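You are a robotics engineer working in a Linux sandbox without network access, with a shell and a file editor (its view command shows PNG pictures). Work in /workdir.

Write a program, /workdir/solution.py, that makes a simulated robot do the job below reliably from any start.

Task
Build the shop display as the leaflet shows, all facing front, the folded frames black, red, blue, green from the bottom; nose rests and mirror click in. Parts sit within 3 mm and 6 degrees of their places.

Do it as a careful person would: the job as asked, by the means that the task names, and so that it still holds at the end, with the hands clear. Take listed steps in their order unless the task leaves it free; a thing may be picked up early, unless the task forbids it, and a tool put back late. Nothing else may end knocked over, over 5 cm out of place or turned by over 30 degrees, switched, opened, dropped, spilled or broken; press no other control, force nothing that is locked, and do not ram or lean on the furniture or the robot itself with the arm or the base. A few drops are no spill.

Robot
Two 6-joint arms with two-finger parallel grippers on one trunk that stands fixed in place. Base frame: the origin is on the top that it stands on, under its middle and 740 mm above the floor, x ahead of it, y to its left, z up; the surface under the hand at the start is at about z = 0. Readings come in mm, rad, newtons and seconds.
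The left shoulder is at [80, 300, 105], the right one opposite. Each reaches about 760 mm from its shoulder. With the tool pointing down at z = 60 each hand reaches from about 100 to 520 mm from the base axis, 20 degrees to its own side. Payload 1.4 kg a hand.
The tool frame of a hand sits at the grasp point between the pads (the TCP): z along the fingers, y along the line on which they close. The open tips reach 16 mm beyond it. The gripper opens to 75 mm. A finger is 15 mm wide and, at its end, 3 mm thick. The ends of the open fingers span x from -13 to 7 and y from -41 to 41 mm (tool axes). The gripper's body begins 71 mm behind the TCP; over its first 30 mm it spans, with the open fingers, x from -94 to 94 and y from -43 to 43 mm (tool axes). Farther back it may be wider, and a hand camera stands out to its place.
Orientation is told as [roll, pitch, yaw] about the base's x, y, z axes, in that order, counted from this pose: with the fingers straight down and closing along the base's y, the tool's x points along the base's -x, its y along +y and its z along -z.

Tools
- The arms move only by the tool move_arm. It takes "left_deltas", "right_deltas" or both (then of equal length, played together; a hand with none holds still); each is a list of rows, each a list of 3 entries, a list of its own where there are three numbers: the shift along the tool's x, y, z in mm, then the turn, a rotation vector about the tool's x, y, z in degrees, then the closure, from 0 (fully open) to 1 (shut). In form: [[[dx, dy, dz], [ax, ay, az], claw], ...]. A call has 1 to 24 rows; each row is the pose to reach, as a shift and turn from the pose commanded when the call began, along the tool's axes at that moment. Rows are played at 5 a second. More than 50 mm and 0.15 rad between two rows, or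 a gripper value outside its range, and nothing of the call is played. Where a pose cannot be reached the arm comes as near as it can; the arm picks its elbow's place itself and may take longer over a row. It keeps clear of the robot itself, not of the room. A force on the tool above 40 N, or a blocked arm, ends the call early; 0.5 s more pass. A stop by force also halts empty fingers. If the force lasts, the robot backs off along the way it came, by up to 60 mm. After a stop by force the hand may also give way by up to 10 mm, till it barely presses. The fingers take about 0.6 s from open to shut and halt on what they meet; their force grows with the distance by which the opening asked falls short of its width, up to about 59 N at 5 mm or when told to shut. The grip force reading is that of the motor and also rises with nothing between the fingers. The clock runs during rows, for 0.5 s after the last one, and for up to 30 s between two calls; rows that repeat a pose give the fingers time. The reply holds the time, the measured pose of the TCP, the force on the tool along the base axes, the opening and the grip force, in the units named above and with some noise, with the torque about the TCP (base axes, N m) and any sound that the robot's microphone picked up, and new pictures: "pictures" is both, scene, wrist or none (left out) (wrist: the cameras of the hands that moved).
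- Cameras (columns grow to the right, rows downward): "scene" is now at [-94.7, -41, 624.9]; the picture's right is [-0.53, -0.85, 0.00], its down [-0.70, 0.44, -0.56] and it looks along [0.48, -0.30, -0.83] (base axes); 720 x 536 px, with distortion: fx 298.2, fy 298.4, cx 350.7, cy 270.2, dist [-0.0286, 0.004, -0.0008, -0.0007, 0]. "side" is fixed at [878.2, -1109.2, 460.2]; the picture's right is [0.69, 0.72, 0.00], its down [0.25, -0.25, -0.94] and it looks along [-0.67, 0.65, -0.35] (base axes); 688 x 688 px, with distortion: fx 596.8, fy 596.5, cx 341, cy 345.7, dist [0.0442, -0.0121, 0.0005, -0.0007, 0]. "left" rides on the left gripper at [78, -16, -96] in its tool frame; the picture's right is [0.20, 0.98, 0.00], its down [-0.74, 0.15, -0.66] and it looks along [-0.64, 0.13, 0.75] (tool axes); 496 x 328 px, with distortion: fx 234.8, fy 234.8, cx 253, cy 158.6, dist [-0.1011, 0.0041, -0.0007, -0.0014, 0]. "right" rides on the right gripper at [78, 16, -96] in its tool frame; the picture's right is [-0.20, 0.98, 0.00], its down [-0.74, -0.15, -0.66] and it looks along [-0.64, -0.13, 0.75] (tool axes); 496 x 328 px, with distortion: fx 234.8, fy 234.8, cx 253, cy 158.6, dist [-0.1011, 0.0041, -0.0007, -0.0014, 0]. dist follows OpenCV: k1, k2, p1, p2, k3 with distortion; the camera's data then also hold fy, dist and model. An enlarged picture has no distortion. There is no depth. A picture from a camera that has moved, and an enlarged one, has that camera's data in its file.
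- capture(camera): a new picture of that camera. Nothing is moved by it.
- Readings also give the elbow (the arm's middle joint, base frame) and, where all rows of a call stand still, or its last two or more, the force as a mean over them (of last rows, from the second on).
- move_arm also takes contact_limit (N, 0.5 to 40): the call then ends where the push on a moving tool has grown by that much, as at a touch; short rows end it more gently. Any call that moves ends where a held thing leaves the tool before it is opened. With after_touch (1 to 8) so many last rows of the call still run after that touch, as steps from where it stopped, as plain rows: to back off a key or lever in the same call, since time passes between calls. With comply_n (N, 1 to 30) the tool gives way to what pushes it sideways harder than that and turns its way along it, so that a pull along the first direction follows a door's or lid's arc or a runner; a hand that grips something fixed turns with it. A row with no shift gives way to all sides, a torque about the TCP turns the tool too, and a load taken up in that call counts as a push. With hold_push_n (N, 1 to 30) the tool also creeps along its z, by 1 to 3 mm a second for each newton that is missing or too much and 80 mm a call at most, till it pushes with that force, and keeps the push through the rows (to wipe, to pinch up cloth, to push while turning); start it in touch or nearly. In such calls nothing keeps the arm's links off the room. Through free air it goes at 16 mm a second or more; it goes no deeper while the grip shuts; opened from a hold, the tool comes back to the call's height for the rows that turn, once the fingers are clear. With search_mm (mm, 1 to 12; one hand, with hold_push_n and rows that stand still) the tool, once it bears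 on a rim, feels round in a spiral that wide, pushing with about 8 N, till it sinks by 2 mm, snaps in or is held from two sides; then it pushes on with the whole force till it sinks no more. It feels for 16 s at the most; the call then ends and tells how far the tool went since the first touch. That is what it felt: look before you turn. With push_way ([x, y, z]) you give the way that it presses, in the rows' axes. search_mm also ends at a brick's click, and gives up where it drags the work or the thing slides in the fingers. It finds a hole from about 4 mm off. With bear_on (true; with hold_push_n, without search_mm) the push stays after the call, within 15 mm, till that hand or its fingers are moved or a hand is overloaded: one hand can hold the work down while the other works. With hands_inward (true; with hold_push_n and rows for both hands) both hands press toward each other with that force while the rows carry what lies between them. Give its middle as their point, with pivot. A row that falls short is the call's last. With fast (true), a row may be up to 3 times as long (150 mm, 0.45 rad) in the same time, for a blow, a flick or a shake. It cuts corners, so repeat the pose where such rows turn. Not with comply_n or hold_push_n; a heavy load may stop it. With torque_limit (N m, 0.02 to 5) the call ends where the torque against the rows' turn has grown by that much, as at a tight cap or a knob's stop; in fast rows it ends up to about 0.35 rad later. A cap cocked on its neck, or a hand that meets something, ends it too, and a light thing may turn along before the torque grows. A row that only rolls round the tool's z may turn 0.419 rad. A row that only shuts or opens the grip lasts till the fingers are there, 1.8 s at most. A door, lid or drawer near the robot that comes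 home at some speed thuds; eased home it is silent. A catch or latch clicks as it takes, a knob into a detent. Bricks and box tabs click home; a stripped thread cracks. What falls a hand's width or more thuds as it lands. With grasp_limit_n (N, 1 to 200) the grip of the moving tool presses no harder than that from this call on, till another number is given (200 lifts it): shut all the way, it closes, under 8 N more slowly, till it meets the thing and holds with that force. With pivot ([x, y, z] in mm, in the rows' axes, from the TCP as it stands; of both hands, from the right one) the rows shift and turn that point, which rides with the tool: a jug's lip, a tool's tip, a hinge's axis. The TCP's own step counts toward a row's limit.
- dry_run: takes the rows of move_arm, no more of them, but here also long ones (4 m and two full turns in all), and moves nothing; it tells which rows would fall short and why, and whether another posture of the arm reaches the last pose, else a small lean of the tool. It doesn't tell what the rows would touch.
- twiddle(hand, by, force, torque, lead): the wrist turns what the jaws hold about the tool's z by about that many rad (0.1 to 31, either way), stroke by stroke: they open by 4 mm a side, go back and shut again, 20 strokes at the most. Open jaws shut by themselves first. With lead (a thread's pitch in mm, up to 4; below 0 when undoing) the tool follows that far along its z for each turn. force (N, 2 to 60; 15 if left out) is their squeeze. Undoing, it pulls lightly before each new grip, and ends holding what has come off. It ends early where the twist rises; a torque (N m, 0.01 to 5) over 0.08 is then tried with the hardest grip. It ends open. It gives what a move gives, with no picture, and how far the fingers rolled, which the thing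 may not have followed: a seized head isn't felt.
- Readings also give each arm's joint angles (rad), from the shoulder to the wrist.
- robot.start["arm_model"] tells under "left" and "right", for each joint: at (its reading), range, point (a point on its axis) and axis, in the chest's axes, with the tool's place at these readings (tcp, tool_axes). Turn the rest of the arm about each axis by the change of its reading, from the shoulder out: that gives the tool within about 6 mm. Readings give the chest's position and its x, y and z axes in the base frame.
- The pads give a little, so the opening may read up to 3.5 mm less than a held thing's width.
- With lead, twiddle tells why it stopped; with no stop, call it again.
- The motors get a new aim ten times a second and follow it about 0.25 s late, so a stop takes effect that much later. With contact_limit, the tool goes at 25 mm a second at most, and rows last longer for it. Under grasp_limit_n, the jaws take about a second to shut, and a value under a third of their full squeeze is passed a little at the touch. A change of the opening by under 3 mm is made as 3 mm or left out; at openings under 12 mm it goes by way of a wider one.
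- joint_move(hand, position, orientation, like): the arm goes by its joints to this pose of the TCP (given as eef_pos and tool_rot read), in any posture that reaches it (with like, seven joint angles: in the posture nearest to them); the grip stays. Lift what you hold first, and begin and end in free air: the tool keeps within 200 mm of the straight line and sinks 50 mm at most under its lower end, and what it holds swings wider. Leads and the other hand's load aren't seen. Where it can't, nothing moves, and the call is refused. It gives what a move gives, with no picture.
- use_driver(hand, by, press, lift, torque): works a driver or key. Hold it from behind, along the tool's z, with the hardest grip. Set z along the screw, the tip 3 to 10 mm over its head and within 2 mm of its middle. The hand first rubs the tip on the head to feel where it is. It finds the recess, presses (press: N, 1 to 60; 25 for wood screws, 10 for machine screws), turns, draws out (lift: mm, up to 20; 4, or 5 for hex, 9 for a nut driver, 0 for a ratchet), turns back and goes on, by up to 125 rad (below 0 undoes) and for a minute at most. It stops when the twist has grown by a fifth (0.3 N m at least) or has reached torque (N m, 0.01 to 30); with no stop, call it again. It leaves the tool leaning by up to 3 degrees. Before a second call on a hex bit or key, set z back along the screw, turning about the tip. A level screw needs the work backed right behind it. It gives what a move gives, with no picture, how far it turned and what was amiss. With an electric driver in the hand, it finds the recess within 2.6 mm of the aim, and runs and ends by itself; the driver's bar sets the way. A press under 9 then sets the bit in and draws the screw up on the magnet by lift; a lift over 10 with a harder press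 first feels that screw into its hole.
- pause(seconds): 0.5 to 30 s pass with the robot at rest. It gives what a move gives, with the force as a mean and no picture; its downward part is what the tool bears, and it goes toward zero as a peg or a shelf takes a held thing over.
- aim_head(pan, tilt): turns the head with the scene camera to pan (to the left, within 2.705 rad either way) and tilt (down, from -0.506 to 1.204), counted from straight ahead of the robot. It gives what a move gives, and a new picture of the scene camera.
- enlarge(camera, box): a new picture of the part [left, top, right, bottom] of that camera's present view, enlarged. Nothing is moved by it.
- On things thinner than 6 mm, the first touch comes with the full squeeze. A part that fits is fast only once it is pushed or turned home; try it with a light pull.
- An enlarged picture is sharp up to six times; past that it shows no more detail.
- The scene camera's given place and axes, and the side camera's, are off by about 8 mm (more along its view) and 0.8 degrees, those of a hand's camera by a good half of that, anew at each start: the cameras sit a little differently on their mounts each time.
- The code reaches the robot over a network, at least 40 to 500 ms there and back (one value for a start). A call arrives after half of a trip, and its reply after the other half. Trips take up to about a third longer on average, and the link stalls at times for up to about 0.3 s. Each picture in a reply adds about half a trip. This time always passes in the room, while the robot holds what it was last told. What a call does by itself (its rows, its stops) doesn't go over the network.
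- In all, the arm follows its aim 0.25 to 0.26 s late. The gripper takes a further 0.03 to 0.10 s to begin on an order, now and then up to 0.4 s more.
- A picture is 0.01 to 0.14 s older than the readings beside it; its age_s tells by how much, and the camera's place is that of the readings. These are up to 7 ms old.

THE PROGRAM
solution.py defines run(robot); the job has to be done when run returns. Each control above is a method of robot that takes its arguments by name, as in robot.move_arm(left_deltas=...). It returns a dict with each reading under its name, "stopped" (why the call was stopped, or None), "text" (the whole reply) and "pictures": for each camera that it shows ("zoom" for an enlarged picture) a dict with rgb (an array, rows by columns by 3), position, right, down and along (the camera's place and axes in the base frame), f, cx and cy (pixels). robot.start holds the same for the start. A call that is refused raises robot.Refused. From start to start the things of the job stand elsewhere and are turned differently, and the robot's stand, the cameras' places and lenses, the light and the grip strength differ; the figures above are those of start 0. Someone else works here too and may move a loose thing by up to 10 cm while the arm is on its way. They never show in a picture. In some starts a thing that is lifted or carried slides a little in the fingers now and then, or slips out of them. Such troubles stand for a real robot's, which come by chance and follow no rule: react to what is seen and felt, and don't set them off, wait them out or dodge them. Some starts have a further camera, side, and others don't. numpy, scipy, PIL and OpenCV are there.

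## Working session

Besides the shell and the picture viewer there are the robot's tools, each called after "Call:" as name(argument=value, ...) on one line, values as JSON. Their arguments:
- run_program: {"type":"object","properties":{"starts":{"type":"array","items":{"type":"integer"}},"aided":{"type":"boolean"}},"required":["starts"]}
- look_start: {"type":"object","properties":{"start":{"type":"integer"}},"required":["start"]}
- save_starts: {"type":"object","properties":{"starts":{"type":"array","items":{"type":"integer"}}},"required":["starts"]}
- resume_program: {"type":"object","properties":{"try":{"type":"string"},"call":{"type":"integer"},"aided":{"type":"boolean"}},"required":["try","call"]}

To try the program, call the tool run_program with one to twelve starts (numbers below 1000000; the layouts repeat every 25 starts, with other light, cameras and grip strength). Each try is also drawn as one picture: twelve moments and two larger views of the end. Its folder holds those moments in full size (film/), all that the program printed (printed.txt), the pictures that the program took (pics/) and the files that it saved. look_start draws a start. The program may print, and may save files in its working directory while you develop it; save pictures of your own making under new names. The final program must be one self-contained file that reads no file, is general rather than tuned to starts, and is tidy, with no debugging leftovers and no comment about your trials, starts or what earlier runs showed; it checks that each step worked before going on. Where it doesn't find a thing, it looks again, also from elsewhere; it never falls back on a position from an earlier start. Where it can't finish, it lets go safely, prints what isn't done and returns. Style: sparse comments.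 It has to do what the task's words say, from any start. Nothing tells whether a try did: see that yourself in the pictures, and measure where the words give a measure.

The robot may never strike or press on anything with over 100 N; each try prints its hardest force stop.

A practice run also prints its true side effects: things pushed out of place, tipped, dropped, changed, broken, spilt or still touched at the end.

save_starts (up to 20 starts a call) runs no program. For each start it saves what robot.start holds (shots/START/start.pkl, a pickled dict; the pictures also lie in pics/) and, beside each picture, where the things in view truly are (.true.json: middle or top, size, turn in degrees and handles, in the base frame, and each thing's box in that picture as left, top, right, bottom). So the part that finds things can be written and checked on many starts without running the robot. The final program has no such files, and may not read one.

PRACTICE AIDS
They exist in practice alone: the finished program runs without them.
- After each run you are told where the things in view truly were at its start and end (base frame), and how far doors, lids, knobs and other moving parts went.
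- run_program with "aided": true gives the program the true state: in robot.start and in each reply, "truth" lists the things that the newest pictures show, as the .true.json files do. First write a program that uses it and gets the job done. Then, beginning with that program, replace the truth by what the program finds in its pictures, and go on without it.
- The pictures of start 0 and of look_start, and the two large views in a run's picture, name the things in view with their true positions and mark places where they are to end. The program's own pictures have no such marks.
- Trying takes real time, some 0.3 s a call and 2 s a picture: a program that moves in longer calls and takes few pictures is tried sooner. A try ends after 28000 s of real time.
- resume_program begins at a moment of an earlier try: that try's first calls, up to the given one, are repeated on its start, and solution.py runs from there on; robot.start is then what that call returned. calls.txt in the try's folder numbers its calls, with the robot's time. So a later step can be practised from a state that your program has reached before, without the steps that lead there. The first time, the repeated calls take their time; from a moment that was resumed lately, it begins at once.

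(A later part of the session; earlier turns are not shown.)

```bash
cd /workdir && cat src/e_rig.py src/c_parts.py
```

```text
# ---------------------------------------------------------------- seeing the bench

BENCH_AREA = np.array([[70, -830], [490, 230]])
POLE = Shape([rod([0, 0, 0], [0, 0, 60], 48, UNKNOWN, 8), rod([0, 0, 60], [-130, 0, 520], 25, UNKNOWN, 8)])
BEHIND = Shape([prism([(90, 0), (-70, 270), (-250, 0)], 1, -1000, -430, UNKNOWN)])


def pixel_grid(low, high, step):
    return np.stack(np.meshgrid(np.arange(low[0], high[0], step), np.arange(low[1], high[1], step)), -1)


def balanced(view):
    """The picture, scaled so that the bench has its usual colour."""
    rgb = view.smooth[::3, ::3].reshape(-1, 3)
    green = rgb[(rgb[:, 1] > 1.3 * rgb[:, 0]) & (rgb[:, 1] > rgb[:, 2])]
    return view.smooth * (BENCH.top / np.median(green, axis=0) if len(green) else 1)


def frame_colour(view, frame, bodies):
    """Name of the colour that the view shows on the frame."""
    uv = view.project(apply(frame.world(), frame.shape.corners))[0]
    low, high = np.clip([uv.min(0), uv.max(0) + 1], 0, view.size).astype(int)
    grid = pixel_grid(low, high, max(int((high - low).max()) // 160, 1))
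    own = trace(bodies, view.camera.world()[:3, 3], view.rays(grid.reshape(-1, 2)))[1] == bodies.index(frame)
    core = cv2.erode(own.reshape(grid.shape[:2]).astype(np.uint8), np.ones((3, 3))) > 0
    if core.sum() < 20:
        return None
    r, g, b = np.log(balanced(view)[grid[core][:, 1], grid[core][:, 0]] + 4).T
    red, blue = np.median(r - g), np.median(b - g)
    return 'red' if red > 0.25 else 'blue' if blue > 0.15 else 'black' if red + blue > -1.05 else 'green'


class Finder:
    """Proposes places on the bench for groups of bodies, by how their colours match some views."""

    CELL = 90
    SHIFTS = pixel_grid((-45, -45), (45, 45), 4.5).reshape(-1, 2)

    def __init__(self, views, known):
        self.views, self.maps, self.tones, self.bare = views, {}, {}, {}
        known = [Node(body.name, body.shape.hull, body.world()) for body in known]
        for view in views:
            self.tones[view] = tone(balanced(view)).astype(np.float32)
            grid = pixel_grid((0, 0), view.size, 4)
            bare = trace(known, view.camera.world()[:3, 3], view.rays(grid.reshape(-1, 2)))[1].reshape(grid.shape[:2]) < 0
            bare = cv2.erode(cv2.resize(bare.astype(np.float32), tuple((view.size - 2).tolist())), np.ones((3, 3)))
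            self.bare[view] = np.pad(bare, 1)

    def likeness(self, view, colour):
        key = view, *np.round(tone(colour) * 5)
        if key not in self.maps:
            d = self.tones[view] - tone(colour).astype(np.float32)
            level = d.mean(-1)
            self.maps[key] = np.exp(-((d - level[..., None]) ** 2).sum(-1) / 0.04 - level ** 2 / 0.3) * self.bare[view]
        return self.maps[key]

    def strokes(self, view):
        """Where the view shows thin dark things."""
        if view not in self.maps:
            green = self.tones[view][..., 1]
            size = int(8 * view.f[0] / view.camera.world()[2, 3]) | 1
            depth = cv2.morphologyEx(green, cv2.MORPH_BLACKHAT, cv2.getStructuringElement(cv2.MORPH_ELLIPSE, (size, size)))
            self.maps[view] = cv2.GaussianBlur(np.clip(depth / 0.2 - 0.3, 0, 1.6), (0, 0), size / 10) * self.bare[view]
        return self.maps[view]

    def scores(self, view, points, colours, thin):
        """For every shift of the points, how much more they fall on their colours than on the bench."""
        uv = view.project(points + np.eye(3, k=-1)[:, None])[0].astype(np.float32)
        uv = uv[0] + np.tensordot(self.SHIFTS.astype(np.float32), uv[1:] - uv[0], 1)
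        if thin:
            return view.read(uv, self.strokes(view)).mean(1)
        total, keys = -view.read(uv, self.likeness(view, BENCH.top)).sum(1), np.round(tone(colours) * 5) @ [1, 100, 10000]
        for key, i in zip(*np.unique(keys, return_index=True)):
            total += view.read(uv[:, keys == key], self.likeness(view, colours[i])).sum(1)
        return total / len(points)

    def exposure(self, view, points):
        """How well the view shows these points."""
        clear = view.read(view.project(points[None])[0], self.bare[view])[0] * view.inside(points)
        return clear.mean() + 0.2 * view.inside(points, 25).mean()

    def best(self, bodies, centre, yaw):
        """Best score and pose of the bodies' common root within one cell, at one turn."""
        root = bodies[0].line()[-1]
        root.T = pose(centre, rz(yaw))
        corners = np.vstack([apply(body.world(), body.shape.corners) for body in bodies])
        view = max(self.views, key=lambda view: self.exposure(view, corners))
        uv, z = view.project(corners)
        if z.min() < 30 or not view.inside(corners).any():
            return 0, root.T, view
        pitch, eye = np.ptp(uv, axis=0).prod() ** 0.5 / 36, view.camera.world()[:3, 3]
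        grid = pixel_grid(uv.min(0) - 3 * pitch, uv.max(0) + 3 * pitch, pitch)
        rays = view.rays(grid.reshape(-1, 2))
        depth, which, colour = trace(bodies, eye, rays)[:3]
        own = (which >= 0).reshape(grid.shape[:2]).astype(np.uint8)
        on, off = (k[np.linspace(0, len(k) - 1, 80).astype(int)] for k in map(np.flatnonzero, (own, cv2.dilate(own, np.ones((5, 5))) > own)))
        points, thin = eye + rays * depth[:, None], bodies[0].name in FRAME_COLOURS
        scores = self.scores(view, points[on], colour[on], thin)
        scores -= self.scores(view, points[off], np.tile(np.median(colour[on], 0), (80, 1)), thin)
        return scores.max(), pose(centre + np.r_[self.SHIFTS[scores.argmax()], 0], rz(yaw)), view

    def guesses(self, bodies, turn):
        """Distinct (score, pose, view), best first, with the root turned by up to so many degrees either way."""
        size = max(body.shape.radius for body in bodies)
        cells = pixel_grid(*(BENCH_AREA + self.CELL / 2), self.CELL).reshape(-1, 2) @ np.eye(2, 3)
        rough, fine = (np.outer(np.arange(0, turn, step), [1, -1]).ravel()[1:] for step in (22, min(400 / size, 6)))
        cells = sorted(cells, key=lambda c: -max(self.best(bodies, c, yaw)[0] for yaw in rough))[:8]
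        guesses = []
        for guess in sorted((self.best(bodies, c, yaw) for c in cells for yaw in fine), key=lambda g: -g[0]):
            if all(np.linalg.norm(gap(guess[1], g[1]) * [1, 1, 1, 0, 0, 40]) > 22 for g in guesses):
                guesses.append(guess)
        return guesses


class Rig:
    """The robot, and what it believes about the things on the bench."""

    def __init__(self, robot):
        self.robot, self.belief, self.things, self.heard = robot, Belief(), [], ''
        self.right, self.left = self.arms = Arm(self, 'right'), Arm(self, 'left')
        pictures = robot.start['pictures']
        self.head = Node('scene', T=camera_pose(pictures['scene']))
        self.belief.reset(self.head, spread([8, 8, 14], 0.9))
        self.wide = {camera: View(pictures[camera.name], camera) for camera in (self.head, self.right.camera, self.left.camera)}
        for arm in self.arms:
            self.learn([self.wide[arm.camera]], arm.fingers)

    def call(self, name, **arguments):
        reply = getattr(self.robot, name)(**arguments)
        self.heard += str(reply.get('heard', ''))
        if 'right_eef_pos' in reply:
            for arm in self.arms:
                arm.read(reply)
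        return reply

    def bodies(self):
        return self.things + self.right.bodies() + self.left.bodies()

    def obstacles(self, arm, but=()):
        bodies = [b for b in self.bodies() if b not in but and b not in arm.links and arm.hand not in b.line()]
        return [body.placed() for body in bodies] + [(POLE, np.eye(4)), (BEHIND, np.eye(4))]

    def picture(self, camera, points=None, most=6.0):
        """A view from the camera, enlarged as far as the points allow."""
        wide = self.wide[camera]
        if points is not None:
            uv, z = wide.project(np.array(points))
            uv = np.clip(uv[z > 15], 0, wide.size)
            if len(uv):
                half = wide.size / 2 * np.clip((np.ptp(uv, axis=0) / wide.size).max() + 0.04, 1 / most, 1)
                centre = np.clip((uv.min(0) + uv.max(0)) / 2, half, wide.size - half)
                box = np.r_[centre - half, centre + half].astype(int).tolist()
                return View(self.call('enlarge', camera=camera.name, box=box)['pictures']['zoom'], camera)
        return View(self.call('capture', camera=camera.name)['pictures'][camera.name], camera)

    def survey(self):
        """Overlapping views of the whole bench from the head."""
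        (x0, y0), (x1, y1) = BENCH_AREA
        bands = np.linspace(y0, y1 - 520, 3)
        return [self.picture(self.head, [(x, y + dy, 0) for x in (x0, x1) for dy in (0, 520)]) for y in bands]

    def match(self, views, shown, wide=False):
        """Fit of the shown bodies to the views; it moves them till it is accepted or undone."""
        bodies = self.bodies()
        fit = self.belief.fit(views, bodies + [body for body in shown if body not in bodies], shown)
        if wide:
            fit.search()
        fit.refine(8)
        fit.refine(4)
        return fit

    def look(self, arm, focus, points=None):
        """Learns from the hand's and the head's view of the focus and its surroundings; returns the fit."""
        points = np.vstack([apply(body.world(), body.shape.hull.corners) for body in focus]) if points is None else points
        middle, size = points.mean(0), np.ptp(points, axis=0).max()
        self.call('pause', seconds=0.5)
        views = [self.picture(self.head, np.vstack([points, middle + 55 * np.vstack([np.eye(3), -np.eye(3)])]))]
        if arm:
            views.append(self.picture(arm.camera))
            if size < 150:
                views.append(self.picture(arm.camera, points, 2.5))
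        return self.learn(views, [b for b in self.things if b in focus or np.linalg.norm(b.world()[:3, 3] - middle) < 330])

    def learn(self, views, shown):
        """Accepts the fit of those bodies that the views bear out."""
        fit = first = self.match(views, shown, wide=True)
        doubtful = [body for body in shown if fit.laid(body) > 10 and fit.firmness(body) < 0.35]
        if doubtful:
            fit.undo()
            fit = self.match(views, [body for body in shown if body not in doubtful], wide=True)
            fit.support.update({body: first.support[body] for body in doubtful})
        if fit.share() > 0.5:
            self.belief.accept(fit)
        else:
            fit.undo()
            fit.support = {}
        return fit

    def find(self, bodies, views, turn):
        """Searches the views for bodies that ride on one root; tells whether it has put them where they are."""
        root, kind = bodies[0].line()[-1], bodies[0].name
        known = [body for body in self.bodies() if body not in bodies]
        others = [thing.placed() for thing in self.things if thing not in bodies]
        trials, thin = [], kind in FRAME_COLOURS
        for score, T, view in Finder(views, known).guesses(bodies, turn)[:6 if thin else 3]:
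            if score < (0.06 if thin else 0.15) or any(trial[0] > 1 for trial in trials):
                break
            root.T = T
            if thin:
                view = self.picture(view.camera, apply(T, bodies[0].shape.hull.corners * 1.2), 4)
            self.belief.reset(root, spread([5, 5, 0.2], [0.15, 0.15, 4]))
            fit = self.match([view], bodies, wide=True)
            clear = distance([(body.shape, pose([0, 0, 3]) @ body.world()) for body in bodies], others, 1) > (-6 if thin else 0)
            if fit.share() > 0.6 and clear and (not thin or frame_colour(view, bodies[0], fit.bodies) == kind):
                trials.append((fit.share() + score / 2 + 0.2 * thin, T, view))
            fit.undo()
        if trials:
            _, root.T, view = max(trials, key=lambda trial: trial[0])
            rough = self.match([view], bodies, wide=True)
            found = [node.T for node in rough.free]
            rough.undo()
            self.belief.loosen(root, spread([60, 60, 0], [0, 0, 20]))
            fit = self.belief.fit([view], rough.bodies, bodies)
            for node, T in zip(fit.free, found):
                node.T = T
            fit.refine(4)
            self.belief.accept(fit)
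        return bool(trials)


# ---------------------------------------------------------------- the parts (mm; x to the front, z up)

MIDDLE = -15.0
PANEL_Y = 83.0
RUN, RISE = 58.0, 30.0
SLAB = 5.5
REST_HOLES = (-75, -10, 55, 120)
FRAME_COLOURS = ('black', 'red', 'blue', 'green')


def around(c, size):
    return c - size / 2, c + size / 2


def peg(x, length, width, z0, z1, paint, chamfer=1.5):
    """Upright peg from z0 to its chamfered end at z1."""
    span, neck = around(x, length) + around(0, width), z1 - math.copysign(chamfer, z1 - z0)
    return [block(*span, z0, neck, paint), block(*span, neck, z1, paint, 0, chamfer)]


def plinth_shape():
    holes = [around(x, 30.8) + around(MIDDLE + y, 8.8) for x in (-85, 75) for y in (-PANEL_Y, PANEL_Y)]
    holes += [around(132, 4.8) + around(MIDDLE, 90.8), around(-90, 8.6) + around(100, 8.6)]
    floor = block(-145, 145, -120, 120, -20, -12, Paint((40, 28, 22), WALNUT.side))
    return Shape(pierced(-145, 145, -120, 120, -12, 0, holes, WALNUT) + [floor], [block(-145, 145, -120, 120, -20, 0, WALNUT)])


def shelf_shape():
    holes = [around(2, 16.8) + around(y, 8.8) for y in (-PANEL_Y, PANEL_Y)] + [around(12, 6.6) + around(0, 8.6)]
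    lips = [block(-22, -19, -96, 96, SLAB, 10.4, WHITE), block(19.2, 22, -96, 96, SLAB, 10.4, BRASS)]
    return Shape(pierced(-22, 22, -96, 96, 0, SLAB, holes, WHITE) + lips, [block(-22, 22, -96, 96, 0, SLAB, WHITE)] + lips)


def panel_shape():
    solids = [block(-127, -105, -4, 4, 0, 139, BEECH)]
    for k in range(4):
        top = 16 + k * RISE
        solids += [block(69 - k * RUN, 127 - k * RUN, -4, 4, 0, top, BEECH)] + peg(107.1 - k * RUN, 16, 8, top, top + 10.2, BEECH, 1.4)
    for s in (-1, 1):
        outline = [(-116 + s * x, z) for x, z in ((11, 139), (2.4, 139), (2.4, 160), (3.5, 161), (11, 161))]
        solids.append(prism(outline, 1, -4, 4, BEECH))
    return Shape(solids + peg(-73.5, 30, 8, 0, -12, BEECH) + peg(86.5, 30, 8, 0, -12, BEECH))


def rest_shape():
    half = [(10.5, 0), (9.5, 9), (5.6, 14.9), (2, 18)]
    return Shape([prism(half + [(-y, z) for y, z in half[::-1]], 0, -5.5, 5.5, BRASS)] + peg(0, 6, 8, 0, -5, BRASS, 1))


MIRROR_DISC = pose([-9.35, 0, 159.2], ry(-14))


def mirror_shape():
    c, n = MIRROR_DISC[:3, 3], MIRROR_DISC[:3, 0]
    stand = [rod([0, 0, 0], [0, 0, 5.8], 8.65, BRASS, 16), rod([0, 0, 0], [0, 0, 128], 3.8, BRASS, 12)]
    disc = [rod(c - 3.65 * n, c + 3.65 * n, (21, 34.8), BRASS, 24, (0, 0, 1)), rod(c, c + 3.8 * n, (19, 32.8), UNKNOWN, 12, (0, 0, 1))]
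    return Shape(stand + disc + peg(0, 8, 8, 0, -10, BRASS))


def board_shape(width, height, face):
    y = width / 2
    return Shape([block(-2, 2, -y, y, 0, height, WHITE), block(1, 2.05, 2 - y, y - 2, 2, height - 2, Paint(face, face))])


def holder_shape(length, width, height):
    return Shape([block(*around(0, length), *around(0, width), 0, height, WHITE)])


def strip_shape():
    holes = [around(x, 6.6) + around(0, 8.6) for x in REST_HOLES] + [around(-140, 8.6) + around(0, 8.6)]
    floor = block(-158, 158, -22, 22, 0, 3, Paint((70, 70, 66), WHITE.side))
    return Shape(pierced(-158, 158, -22, 22, 3, 13.3, holes, WHITE) + [floor], [block(-158, 158, -22, 22, 0, 13.3, WHITE)])


def frame_shape(half_width, half_height, squareness, bridge, top, side):
    """Folded spectacles; the origin lies under the bridge."""
    paint = Paint(top, side, creases=False)
    t = (np.arange(16) + 0.5) * math.pi / 8
    y, z = (np.sign(v) * np.abs(v) ** (2 / squareness) for v in (np.cos(t), np.sin(t)))
    y, z = 34.6 + half_width * y, 1.95 + half_height * (1 + z)
    inner, outer = 35.6 - half_width, 32.6 + half_width
    solids = tube([(0, -inner, bridge - 2), (1, -3, bridge), (1, 3, bridge), (0, inner, bridge - 2)], (1.95, 2.3), paint)
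    for s, fold in ((1, 8), (-1, 0)):
        hinge, along = np.array([-9.65, s * 66.1, 31.7]), rz(fold) @ [0, -s, 0] * [-1, 1, 1]
        solids += tube(np.c_[-y ** 2 / 910, s * y, z], (1.95, 2.3), paint, closed=True)
        solids += tube([(-4, s * outer, 31.7), (-5, s * 66.5, 31.7), hinge], (2, 2.2), paint, (0, 0, 1))
        solids += tube([hinge + d * along - [0, 0, drop] for d, drop in ((0, 0), (82, 0), (98, 7.2), (121, 29.6))], (2.6, 1.7), paint)
    halves = [(3.3, 13), (-2, 69), (-12, 69), (-19, 13)], [(3.3, -13), (-23, -13), (-28.5, -55), (-12, -69), (-2, -69)]
    return Shape(solids, [prism(half, 2, 0, 2 * half_height + 4, paint) for half in halves] + [block(-23, 3.3, -13, 13, 19, 36, paint)])


SHAPES = {
    'plinth': plinth_shape(), 'shelf': shelf_shape(), 'panel': panel_shape(), 'rest': rest_shape(), 'mirror': mirror_shape(),
    'header': board_shape(200, 70, (25, 35, 60)), 'plate': board_shape(90, 36, (75, 25, 22)),
    'rack': holder_shape(239, 88.6, 15.3), 'strip': strip_shape(),
    'header holder': holder_shape(28, 220, 13.3), 'plate holder': holder_shape(28, 120, 13.3),
    'black': frame_shape(25.7, 19.1, 3.9, 30.4, (55, 48, 45), (25, 22, 20)),
    'red': frame_shape(26.1, 17.5, 2.75, 28, (185, 35, 28), (100, 20, 15)),
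    'blue': frame_shape(24.7, 21, 2.1, 33, (50, 62, 150), (20, 25, 85)),
    'green': frame_shape(25.7, 19.1, 3.9, 30.4, (45, 112, 55), (18, 55, 28)),
}

KITS = {
    'plinth': [('plinth', 0, 0, 20)],
    'rack': [('rack', 0, 0, 0), ('panel', -2, 28, 16), ('panel', -2, -28, 16)],
    'strip': [('strip', 0, 0, 0), ('mirror', -140, 0, 13.3)] + [('rest', x, 0, 13.3) for x in REST_HOLES],
    'header': [('header holder', 0, 0, 0), ('header', 0, 0, 3)],
    'plate': [('plate holder', 0, 0, 0), ('plate', 0, 0, 3)],
}


# ---------------------------------------------------------------- the robot's own body

def finger_shape(s):
    """In the tool's axes, with the pad at y = 0."""
    cuts = ((16, -5.2, 6, 0.15, 3), (0.5, -17.6, 7, 0, 4.95), (-14.6, -30.8, 8.3, 0.85, 6.7), (-50, -63, 9.2, 2.75, 20.8))
    rings = [[(back, s * a, z), (front, s * a, z), (front, s * b, z), (back, s * b, z)] for z, back, front, a, b in cuts]
    root = block(-100, 9.3, *sorted((s * 2, s * 25)), -66, -50, UNKNOWN)
    heel = prism([(-50, -32), (-100, -47), (-100, -50), (-50, -50)], 1, *sorted((s * 2, s * 12)), UNKNOWN)
    return Shape([Solid(a, b, FINGER) for a, b in zip(rings, rings[1:])] + [root, heel])


def hand_shape(s):
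    return Shape([block(-98, 11, -43, 43, -82, -64, UNKNOWN), block(-98, -70, -15, 15, -106, -82, UNKNOWN),
                  rod([-44, 0, -82], [-44, 0, -190], 30, UNKNOWN, 8), rod([-20, 0, -122], [80, s * 16, -118], 5, UNKNOWN, 4),
                  rod([80, s * 16.4, -100], [96, s * 19.6, -119], 13, UNKNOWN, 4, (0, 1, 0))])


def link_shapes(base):
    """Shapes that ride on the first four joints, as they lie with the arm at REFERENCE."""
    def limb(*rods):
        return Shape([rod(base + p, base + q, r, UNKNOWN, 8) for p, q, r in rods])
    return [limb(([0, 0, 0], [0, 0, 70], 40), ([20, -45, 105], [20, 45, 105], 42)),
            limb(([20, 0, 105], [20, 0, 369], 34), ([20, -42, 369], [20, 42, 369], 40)),
            limb(([20, 0, 369], [50, 0, 440], 40), ([30, 0, 429], [265, 0, 429], 33)),
            limb(([265, -42, 429], [265, 42, 429], 40), ([339, 0, 460], [339, 0, 535], 38), ([265, 0, 440], [339, 0, 490], 30))]
```

```bash
cd /workdir && cat src/b_vision.py
```

```text
# ---------------------------------------------------------------- solids and scenes

class Paint:
    """Rough colour of a material on level and on upright faces."""

    def __init__(self, top, side, creases=True, edges=True):
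        self.top, self.side = np.array(top, float), np.array(side, float)
        self.creases, self.edges = creases, edges


BENCH = Paint((55, 130, 95), (55, 130, 95))
WHITE = Paint((220, 218, 210), (135, 135, 125))
WALNUT = Paint((110, 72, 52), (35, 22, 15))
BEECH = Paint((220, 170, 90), (150, 103, 40))
BRASS = Paint((195, 150, 45), (160, 120, 35), creases=False)
FINGER = Paint((48, 48, 48), (42, 42, 42), creases=False)
UNKNOWN = Paint((0, 0, 0), (0, 0, 0), edges=False)


class Solid:
    """Convex body between two outlines with equally many corners."""

    def __init__(self, a, b, paint):
        a, b = np.array(a, float), np.array(b, float)
        n = len(a)
        a1, b1 = np.roll(a, -1, 0), np.roll(b, -1, 0)
        normals = np.vstack([np.cross(b1 - a, b - a1), np.cross(a - a[0], a1 - a[0]).sum(0),
                             np.cross(b - b[0], b1 - b[0]).sum(0)])
        normals /= np.linalg.norm(normals, axis=1, keepdims=True)
        on = np.vstack([(a + b + a1 + b1) / 4, a.mean(0), b.mean(0)])
        self.corners = np.vstack([a, b])
        self.centre = self.corners.mean(0)
        normals *= np.sign(((on - self.centre) * normals).sum(1))[:, None]
        self.normals, self.offsets = normals, (normals * on).sum(1)
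        self.radius = np.linalg.norm(self.corners - self.centre, axis=1).max()
        i = np.arange(n)
        self.edges = np.concatenate([np.stack(e, 1) for e in ((a, a1), (b, b1), (a, b))])
        self.sides = np.concatenate([np.c_[i, i * 0 + n], np.c_[i, i * 0 + n + 1], np.c_[i, i - 1] % n])
        self.paint = paint


def block(x0, x1, y0, y1, z0, z1, paint, inset0=0.0, inset1=0.0):
    def ring(z, d):
        return [(x0 + d, y0 + d, z), (x1 - d, y0 + d, z), (x1 - d, y1 - d, z), (x0 + d, y1 - d, z)]
    return Solid(ring(z0, inset0), ring(z1, inset1), paint)


def prism(outline, axis, lo, hi, paint):
    return Solid(np.insert(np.array(outline, float), axis, lo, 1), np.insert(np.array(outline, float), axis, hi, 1), paint)


def rod(p, q, radius, paint, n=12, up=(0.3, 0.5, 0.8)):
    """Prism from p to q; radius may be a pair (across, along up)."""
    p, q = np.array(p, float), np.array(q, float)
    u = unit(np.cross(q - p, up))
    v = unit(np.cross(u, q - p))
    a = (np.arange(n) + 0.5) * 2 * math.pi / n
    ru, rv = np.broadcast_to(radius, 2) / math.cos(math.pi / n)
    ring = np.outer(np.cos(a) * ru, u) + np.outer(np.sin(a) * rv, v)
    return Solid(p + ring, q + ring, paint)


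def tube(points, radius, paint, up=(1, 0, 0), closed=False):
    """Six-sided bar through the points; radius is a pair (across, along up)."""
    points = np.array(points, float)
    ends = np.pad(points, ((1, 1), (0, 0)), 'wrap' if closed else 'edge')
    a, rings = np.arange(6) * math.pi / 3, []
    for p, along in zip(points, ends[2:] - ends[:-2]):
        u = unit(np.cross(along, up))
        rings.append(p + np.outer(np.sin(a) * radius[0] / 0.866, u) + np.outer(np.cos(a) * radius[1], unit(np.cross(u, along))))
    return [Solid(a, b, paint) for a, b in zip(rings, rings[1:] + rings[:closed])]


def pierced(x0, x1, y0, y1, z0, z1, holes, paint):
    """Slab with holes (x0, x1, y0, y1) whose spans along y do not overlap unless they are equal."""
    solids, y = [], y0
    for span in sorted({h[2:] for h in holes}):
        solids.append(block(x0, x1, y, span[0], z0, z1, paint))
        x = x0
        for h in sorted(h for h in holes if h[2:] == span):
            solids.append(block(x, h[0], *span, z0, z1, paint))
            x = h[1]
        solids.append(block(x, x1, *span, z0, z1, paint))
        y = span[1]
    return solids + [block(x0, x1, y, y1, z0, z1, paint)]


class Shape:
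    """Union of convex solids, packed for ray casting; a simpler hull may stand in for it in collision checks."""

    def __init__(self, solids, hull=None):
        self.hull = Shape(hull) if hull else self
        most = max(len(s.normals) for s in solids)
        fill = [np.minimum(np.arange(most), len(s.normals) - 1) for s in solids]
        self.normals = np.array([s.normals[i] for s, i in zip(solids, fill)])
        self.offsets = np.array([s.offsets[i] for s, i in zip(solids, fill)])
        self.centres = np.array([s.centre for s in solids])
        self.radii = np.array([s.radius for s in solids])
        self.top = np.array([s.paint.top for s in solids])
        self.side = np.array([s.paint.side for s in solids])
        self.creases = np.array([s.paint.creases for s in solids])
        self.known = np.array([s.paint.edges for s in solids])
        self.edges = np.concatenate([s.edges for s in solids])
        self.edge_normals = np.concatenate([s.normals[s.sides] for s in solids])
        self.edge_known = np.concatenate([np.full(len(s.edges), s.paint.edges) for s in solids])
        self.corners = np.concatenate([s.corners for s in solids])
        self.low, self.high = self.corners.min(0), self.corners.max(0)
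        self.middle, self.radius = (self.low + self.high) / 2, np.linalg.norm(self.high - self.low) / 2
        points = np.concatenate([np.linspace(a, b, int(np.linalg.norm(b - a) / 6) + 2) for a, b in self.edges])
        self.points = points[np.unique(np.round(points / 2), axis=0, return_index=True)[1]]

    def cast(self, origin, rays):
        """Distance, solid and face normal of the first hit of each unit ray."""
        depth, solid, normal = np.full(len(rays), np.inf), np.zeros(len(rays), int), np.zeros((len(rays), 3))
        with np.errstate(divide='ignore', invalid='ignore'):
            a, b = (self.low - origin) / rays, (self.high - origin) / rays
            near = np.flatnonzero(np.maximum(np.minimum(a, b).max(1), 0) <= np.maximum(a, b).min(1))
            if not len(near):
                return depth, solid, normal
            to = self.centres - origin
            along = rays[near] @ to.T
            i, s = np.nonzero(((to ** 2).sum(1) - along ** 2 < self.radii ** 2) & (along > -self.radii))
            i = near[i]
            slope = np.einsum('pmk,pk->pm', self.normals[s], rays[i])
            t = (self.offsets - self.normals @ origin)[s] / slope
        enter = np.where(slope < 0, t, -np.inf)
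        face = enter.argmax(1)
        first = enter[np.arange(len(i)), face]
        hit = np.flatnonzero((first > 1) & (first <= np.where(slope >= 0, t, np.inf).min(1)))
        hit = hit[np.argsort(-first[hit])]
        depth[i[hit]], solid[i[hit]], normal[i[hit]] = first[hit], s[hit], self.normals[s[hit], face[hit]]
        return depth, solid, normal

    def clearance(self, points, most):
        """Lower bound of the least distance from the points to the shape, negative inside."""
        points = points[((points > self.low - most) & (points < self.high + most)).all(1)]
        planes = points @ self.normals.reshape(-1, 3).T - self.offsets.ravel()
        return planes.reshape(len(points), *self.offsets.shape).max(2).min(initial=most)


def distance(these, those, most):
    """Least distance, up to most, between two lists of (shape, pose); the bench counts among those."""
    least = min([most] + [(a.hull.corners @ A[2, :3]).min() + A[2, 3] for a, A in these])
    middles = [np.array([apply(T, s.middle) for s, T in group]).reshape(-1, 3) for group in (these, those)]
    radii = [np.array([s.radius for s, _ in group]) for group in (these, those)]
    near = np.linalg.norm(middles[0][:, None] - middles[1], axis=2) < radii[0][:, None] + radii[1] + most
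    for i, j in zip(*np.nonzero(near)):
        a, b, T = these[i][0].hull, those[j][0].hull, inv(those[j][1]) @ these[i][1]
        corners = apply(T, a.corners)
        if (corners.min(0) < b.high + least).all() and (corners.max(0) > b.low - least).all():
            least = min(least, b.clearance(apply(T, a.points), most), a.clearance(apply(inv(T), b.points), most))
        if least <= 0:
            break
    return least


def spread(shift, turn):
    """Covariance of a pose from its deviations in mm and degrees."""
    return np.diag(np.r_[np.broadcast_to(shift, 3), np.radians(np.broadcast_to(turn, 3))] ** 2)


def step_of(A, B):
    """Shift and turn from pose A to pose B in A's axes."""
    D = inv(A) @ B
    return np.r_[D[:3, 3], rotvec(D[:3, :3])]


def moved(T, d):
    return T @ pose(d[:3], rot(d[3:]))


class Node:
    """A rigid thing with a pose relative to its parent."""

    def __init__(self, name, shape=None, T=None, parent=None):
        self.name, self.shape = name, shape
        self.T, self.parent = np.eye(4) if T is None else T, parent

    def world(self):
        return self.T if self.parent is None else self.parent.world() @ self.T

    def line(self):
        return [self] + (self.parent.line() if self.parent else [])

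    def attach(self, parent):
        W = self.world()
        self.parent, self.T = parent, W if parent is None else inv(parent.world()) @ W

    def placed(self):
        return self.shape, self.world()

    def sensitivity(self):
        return np.eye(6)

    def correct(self, step):
        self.T = moved(self.T, step)


def trace(bodies, origin, rays):
    """What each ray meets first: distance, body (-1 for the bench), expected colour, and what is known of it."""
    with np.errstate(divide='ignore'):
        depth = np.where(rays[:, 2] < 0, -origin[2] / rays[:, 2], 1e4) + 3
    which, colour = np.full(len(rays), -1), np.tile(BENCH.top, (len(rays), 1))
    known, creases = np.ones(len(rays), bool), np.ones(len(rays), bool)
    for k, body in enumerate(bodies):
        W, shape = body.world(), body.shape
        d, solid, normal = shape.cast(apply(inv(W), origin), rays @ W[:3, :3])
        i = np.flatnonzero(d < depth)
        s = solid[i]
        lit = np.clip(normal[i] @ W[2, :3], -0.3, 1)[:, None]
        depth[i], which[i], known[i], creases[i] = d[i], k, shape.known[s], shape.creases[s]
        colour[i] = shape.side[s] + lit * (shape.top[s] - shape.side[s])
    return depth, which, colour, known, creases


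# ---------------------------------------------------------------- pictures and pose fitting

def camera_pose(picture):
    return pose(picture['position'], ortho(np.array([picture['right'], picture['down'], picture['along']]).T))


class View:
    """A picture together with the node of the camera that took it."""

    def __init__(self, picture, camera):
        self.camera = camera
        self.rgb = picture['rgb']
        self.smooth = cv2.GaussianBlur(self.rgb.astype(np.float32), (0, 0), 0.8)
        self.size = np.array(self.rgb.shape[1::-1])
        self.f = np.array([picture['f'], picture.get('fy', picture['f'])])
        self.centre = np.array([picture['cx'], picture['cy']]) - PIXEL_MIDDLE
        self.dist = np.array(picture.get('dist', np.zeros(5)), float)

    def project(self, points):
        """Pixel positions and depths of points in the base frame."""
        p = apply(inv(self.camera.world()), points)
        z = np.maximum(p[..., 2], 1.0)
        x, y = p[..., 0] / z, p[..., 1] / z
        k1, k2, p1, p2, _ = self.dist
        r2 = np.minimum(x * x + y * y, 3.5)
        s = 1 + k1 * r2 + k2 * r2 * r2
        uv = np.stack([x * s + 2 * p1 * x * y + p2 * (r2 + 2 * x * x), y * s + p1 * (r2 + 2 * y * y) + 2 * p2 * x * y], -1)
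        return uv * self.f + self.centre, p[..., 2]

    def rays(self, uv):
        goal = (uv - self.centre) / self.f
        p = goal.copy()
        k1, k2, p1, p2, _ = self.dist
        for _ in range(12 if self.dist.any() else 0):
            x, y = p.T
            r2 = np.minimum(x * x + y * y, 3.5)
            drift = np.c_[2 * p1 * x * y + p2 * (r2 + 2 * x * x), p1 * (r2 + 2 * y * y) + 2 * p2 * x * y]
            p = (goal - drift) / (1 + k1 * r2 + k2 * r2 * r2)[:, None]
        d = np.c_[p, np.ones(len(p))] @ self.camera.world()[:3, :3].T
        return d / np.linalg.norm(d, axis=1, keepdims=True)

    def inside(self, points, margin=3):
        uv, z = self.project(points)
        return (z > 15) & (uv > margin).all(-1) & (uv < self.size - 1 - margin).all(-1)

    def read(self, uv, image=None):
        uv = uv.astype(np.float32)
        return cv2.remap(self.smooth if image is None else image, uv[..., 0], uv[..., 1], cv2.INTER_LINEAR,
                         borderMode=cv2.BORDER_REPLICATE)


PIXEL_MIDDLE = 0.5


def tone(rgb):
    return np.log(rgb + 30.0)


def hue(tones):
    """What a shadow leaves of a tone."""
    return tones - tones.mean(-1, keepdims=True)


def agreement(seen, expected):
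    """From 0 to 1, how well each row of seen changes of tone matches its expected one."""
    size = np.linalg.norm(expected, axis=1, keepdims=True) + 1e-6
    part = np.einsum('nsc,nc->ns', seen, expected) / size
    return np.clip((part - 0.04) / (0.35 * size), 0, 1) * np.clip(part / (np.linalg.norm(seen, axis=2) + 1e-6), 0, 1) ** 3


class Marks:
    """Points on the edges of one body that a view should show, with the colours expected beside them."""

    def __init__(self, view, body, bodies, spacing):
        self.view, self.body = view, body
        W, shape, eye = body.world(), body.shape, view.camera.world()[:3, 3]
        facing = np.einsum('ejk,ek->ej', shape.edge_normals, apply(inv(W), eye) - shape.edges.mean(1))
        edge = np.flatnonzero((facing.max(1) > 0) & shape.edge_known)
        ends, z = view.project(apply(W, shape.edges[edge]))
        length = np.linalg.norm(ends[:, 1] - ends[:, 0], axis=1)
        count = np.where((z.max(1) > 15) & (length > 2.5), np.clip(np.round(length / spacing), 1, 250), 0).astype(int)
        share = (np.arange(count.sum()) - np.repeat(np.cumsum(count) - count, count) + 0.5) / np.repeat(count, count)
        self.edge, self.share = np.repeat(edge, count), share
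        self.keep(view.inside(apply(W, self.local())))
        points = apply(W, self.local())
        along = np.diff(shape.edges[self.edge], axis=1)[:, 0] @ W[:3, :3].T
        self.uv, z = view.project(points)
        tangent = view.project(points + 0.1 * along / np.linalg.norm(along, axis=1, keepdims=True))[0] - self.uv
        self.normal = tangent[:, ::-1] * [1, -1] / np.maximum(np.linalg.norm(tangent, axis=1, keepdims=True), 1e-9)
        self.scale = z / view.f[0]
        n = len(points)
        rays = view.rays(np.concatenate([self.uv + k * self.normal for k in (-0.02, 0.02, -2, 2, -5, 5)]))
        depth, which, colour, known, creases = (v.reshape(6, n, *v.shape[1:]) for v in trace(bodies, eye, rays))
        own = which == bodies.index(body)
        touches = own[:2] & (np.abs(depth[:2] - np.linalg.norm(points - eye, axis=1)) < 0.6)
        sheer = np.linalg.norm(tone(colour[1]) - tone(colour[0]), axis=1)
        self.contrast = tone(colour[3]) - tone(colour[2])
        self.change = colour[3] - colour[2]
        steady = np.linalg.norm(tone(colour[2:4]) - tone(colour[:2]), axis=2).max(0) < 0.5 * sheer
        soft = own[:2].all(0) & ~creases[:2].any(0)
        self.keep(touches.any(0) & (sheer > 0.22) & steady & known.all(0) & ~soft)

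    def keep(self, mask):
        for name in ('edge', 'share', 'uv', 'normal', 'scale', 'contrast', 'change'):
            if hasattr(self, name):
                setattr(self, name, getattr(self, name)[mask])

    def local(self, shape=None):
        ends = (shape or self.body.shape).edges[self.edge]
        return ends[:, 0] + self.share[:, None] * (ends[:, 1] - ends[:, 0])

    def offsets(self, shape=None):
        """How far each mark has moved across its edge since it was laid, in pixels."""
        return ((self.view.project(apply(self.body.world(), self.local(shape)))[0] - self.uv) * self.normal).sum(1)

    def jacobian(self, free):
        points = apply(self.body.world(), self.local())
        uv = self.view.project(points)[0]
        g = np.stack([((self.view.project(points + 0.01 * e)[0] - uv) * self.normal).sum(1) / 0.01 for e in np.eye(3)], 1)
        self.pull = (g * self.scale[:, None] @ self.body.world()[:3, :3]) ** 2
        J = np.zeros((len(points), 6 * len(free)))
        for k, node in enumerate(free):
            sign = (node in self.body.line()) - (node in self.view.camera.line())
            if sign:
                W = node.world()
                J[:, 6 * k:6 * k + 6] = sign * np.c_[g @ W[:3, :3], np.cross(points - W[:3, 3], g) @ W[:3, :3]]
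        return J

    def scan(self, reach):
        """How well the picture bears out each mark at every offset, and the best-placed offset near each."""
        s = np.arange(-reach - 2, reach + 3)
        line = self.uv[:, None] + s[None, :, None] * self.normal[:, None]
        tangent = (self.normal[:, ::-1] * [1, -1])[:, None]
        profile = sum(self.view.read(line + k * tangent) for k in (-1.5, 0, 1.5)) / 3
        seen = tone(profile[:, 4:]) - tone(profile[:, :-4])
        quality, change = agreement(seen, self.contrast), profile[:, 2:] - profile[:, :-2]
        by_hue = agreement(hue(seen), hue(self.contrast)) * (np.linalg.norm(hue(self.contrast), axis=1, keepdims=True) > 0.4)
        quality = np.maximum(quality, 0.8 * by_hue)
        slope = np.linalg.norm(change, axis=2)
        before, here, after = slope[:, :-2], slope[:, 1:-1], slope[:, 2:]
        peak = (here >= before) & (here > after) & (here > 0) & ((line[:, 2:-2] > 1) & (line[:, 2:-2] < self.view.size - 2)).all(2)
        fine = np.clip(0.5 * (before - after) / np.minimum(before - 2 * here + after, -1e-6), -0.5, 0.5)
        return quality * peak, s[2:-2] + fine * peak


class Fit:
    """Moves the free nodes, within their joint uncertainty, till the edges of the shown bodies match the views."""

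    def __init__(self, views, bodies, shown, free, cov):
        self.views, self.bodies, self.shown, self.free = views, bodies, shown, free
        self.start = [node.T.copy() for node in free]
        self.before, self.cov, self.prior = cov, cov, np.linalg.inv(cov)
        self.marks, self.support, self.score = [], {}, 0.0

    def drift(self):
        return np.concatenate([step_of(T, node.T) for T, node in zip(self.start, self.free)])

    def shift(self, x):
        for k, node in enumerate(self.free):
            node.T = moved(node.T, x[6 * k:6 * k + 6])

    def undo(self):
        for T, node in zip(self.start, self.free):
            node.T = T.copy()

    def lay(self, spacing):
        marks = (Marks(v, b, self.bodies, spacing) for v in self.views for b in self.shown
                 if v.inside(apply(b.world(), b.shape.hull.points)).any())
        self.marks = [m for m in marks if len(m.edge)]
        return sum(len(m.edge) for m in self.marks) > 5

    def search(self, tries=1200):
        """Stochastic search of the whole uncertainty for the poses that most edges bear out."""
        if not self.lay(9):
            return
        rng = np.random.default_rng(len(self.marks))
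        root = np.linalg.cholesky(self.before)
        J = np.vstack([m.jacobian(self.free) for m in self.marks]) @ root
        width = np.linalg.norm(J, axis=1)
        reach = int(np.clip(3 * np.percentile(width, 90), 6, 90))
        quality = np.vstack([m.scan(reach)[0] for m in self.marks]).astype(np.float32)
        pick = rng.permutation(len(J))[:500]
        J, quality = J[pick], quality[pick]
        _, sizes, axes = np.linalg.svd(J, full_matrices=False)
        axes = axes[:int(np.clip((sizes > 0.6 * len(J) ** 0.5).sum(), 2, 12))]
        J, drift = J @ axes.T, axes @ np.linalg.solve(root, self.drift())
        size, best, blur = 1.0, np.zeros((1, len(axes))), max(np.median(width) / 4, 1.2)
        while True:
            field = quality.copy()
            for k in range(1, min(int(2.5 * blur), reach) + 1):
                near = np.float32(math.exp(-0.5 * (k / blur) ** 2))
                field[:, k:] = np.maximum(field[:, k:], near * quality[:, :-k])
                field[:, :-k] = np.maximum(field[:, :-k], near * quality[:, k:])
            for _ in range(2):
                x = best[rng.integers(len(best), size=tries)] + size * rng.standard_normal((tries, len(axes)))
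                x[:len(best)] = best
                at = np.clip(np.rint(x @ J.T).astype(np.int32) + reach, 0, 2 * reach)
                score = field[np.arange(len(J)), at].sum(1) - 0.5 * ((x + drift) ** 2).sum(1)
                best = x[np.argsort(-score)[:tries // 40]]
                size *= 0.7
            if blur <= 1.2:
                break
            blur = max(blur * 0.6, 1.2)
        self.shift(root @ axes.T @ best[0])

    def refine(self, reach=8, spacing=7):
        """Robust least squares on the nearest fitting edges."""
        self.support, self.score = {}, 0.0
        if not self.lay(spacing):
            return
        quality, where = (np.vstack(v) for v in zip(*[m.scan(reach) for m in self.marks]))
        J = np.vstack([m.jacobian(self.free) for m in self.marks])
        drift, x = self.drift(), np.zeros(J.shape[1])
        for blur in np.geomspace(reach / 2, 0.8, 9):
            miss = where - (J @ x)[:, None]
            like = quality / (1 + (miss / blur) ** 2) ** 2
            at = np.arange(len(J)), like.argmax(1)
            weight = like[at] / max(blur, 1.2) ** 2
            info = J.T @ (J * weight[:, None]) + self.prior
            x = np.linalg.solve(info, J.T @ (weight * where[at]) - self.prior @ drift)
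        self.shift(x)
        self.cov = np.linalg.inv(info)
        good = (quality[at] > 0.25) & (np.abs(where[at] - J @ x) < 1.3)
        self.score = float(like[at].sum())
        for m, met in zip(self.marks, np.split(good, np.cumsum([len(m.edge) for m in self.marks]))):
            m.good, counts = met, np.c_[np.ones(len(met)), m.pull]
            self.support[m.body] = self.support.get(m.body, 0) + np.array([met @ counts, counts.sum(0)])

    def laid(self, body):
        return self.support[body][1, 0] if body in self.support else 0

    def share(self, *bodies):
        """Share of the expected edge points of these bodies (or of all) that were found."""
        met, laid = sum((self.support.get(b, 0) for b in bodies or self.shown), np.zeros((2, 4)))[:, 0]
        return met / max(laid, 12)

    def firmness(self, body):
        """The like share among the points that pin the body along whichever of its axes is worst borne out."""
        met, laid = self.support.get(body, np.zeros((2, 4)))
        return min([self.share(body)] + list((met[1:] + 1.5) / (laid[1:] + 2)))


class Belief:
    """One covariance over the errors of the arms, the cameras and the things, narrowed by every fit."""

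    def __init__(self):
        self.cov, self.spans = np.zeros((0, 0)), {}

    def reset(self, node, cov):
        """Forgets what was known of the node's error."""
        if node not in self.spans:
            self.spans[node] = slice(len(self.cov), len(self.cov) + len(cov))
            self.cov = np.pad(self.cov, (0, len(cov)))
        self.cov[self.spans[node]] = self.cov[:, self.spans[node]] = 0
        self.loosen(node, cov)

    def loosen(self, node, cov):
        self.cov[self.spans[node], self.spans[node]] += cov

    def fade(self, node, keep, cov):
        """Lets the node's errors lose memory: so much of each is kept, the rest is drawn anew."""
        self.cov[self.spans[node]] *= keep[:, None]
        self.cov[:, self.spans[node]] *= keep
        self.loosen(node, cov * (1 - keep ** 2))

    def link(self, nodes):
        link = np.zeros((6 * len(nodes), len(self.cov)))
        for k, node in enumerate(nodes):
            link[6 * k:6 * k + 6, self.spans[node]] = node.sensitivity()
        return link

    def fit(self, views, bodies, shown):
        used = {node for end in shown + [v.camera for v in views] for node in end.line()}
        free = [node for node in self.spans if node in used]
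        link = self.link(free)
        return Fit(views, bodies, shown, free, link @ self.cov @ link.T + np.kron(np.eye(len(free)), spread(0.12, 0.05)))

    def accept(self, fit):
        drift = fit.drift()
        fit.undo()
        gain = self.cov @ self.link(fit.free).T @ fit.prior
        self.cov -= gain @ (fit.before - fit.cov) @ gain.T
        self.cov = (self.cov + self.cov.T) / 2
        step = gain @ drift
        for node, span in self.spans.items():
            node.correct(step[span])

    def doubt(self, body, other, point=(0, 0, 0)):
        """Standard deviations, along the base axes, of a point of the body relative to the other body."""
        p = apply(body.world(), point)
        nodes = [n for n in self.spans if (n in body.line()) != (n in other.line())]
        blocks = []
        for node in nodes:
            W = node.world()
            blocks.append(np.c_[W[:3, :3], np.cross(W[:3, :3].T, p - W[:3, 3]).T] * (1 if node in body.line() else -1))
        J = np.hstack(blocks) @ self.link(nodes)
        return np.sqrt(np.diag(J @ self.cov @ J.T))
```

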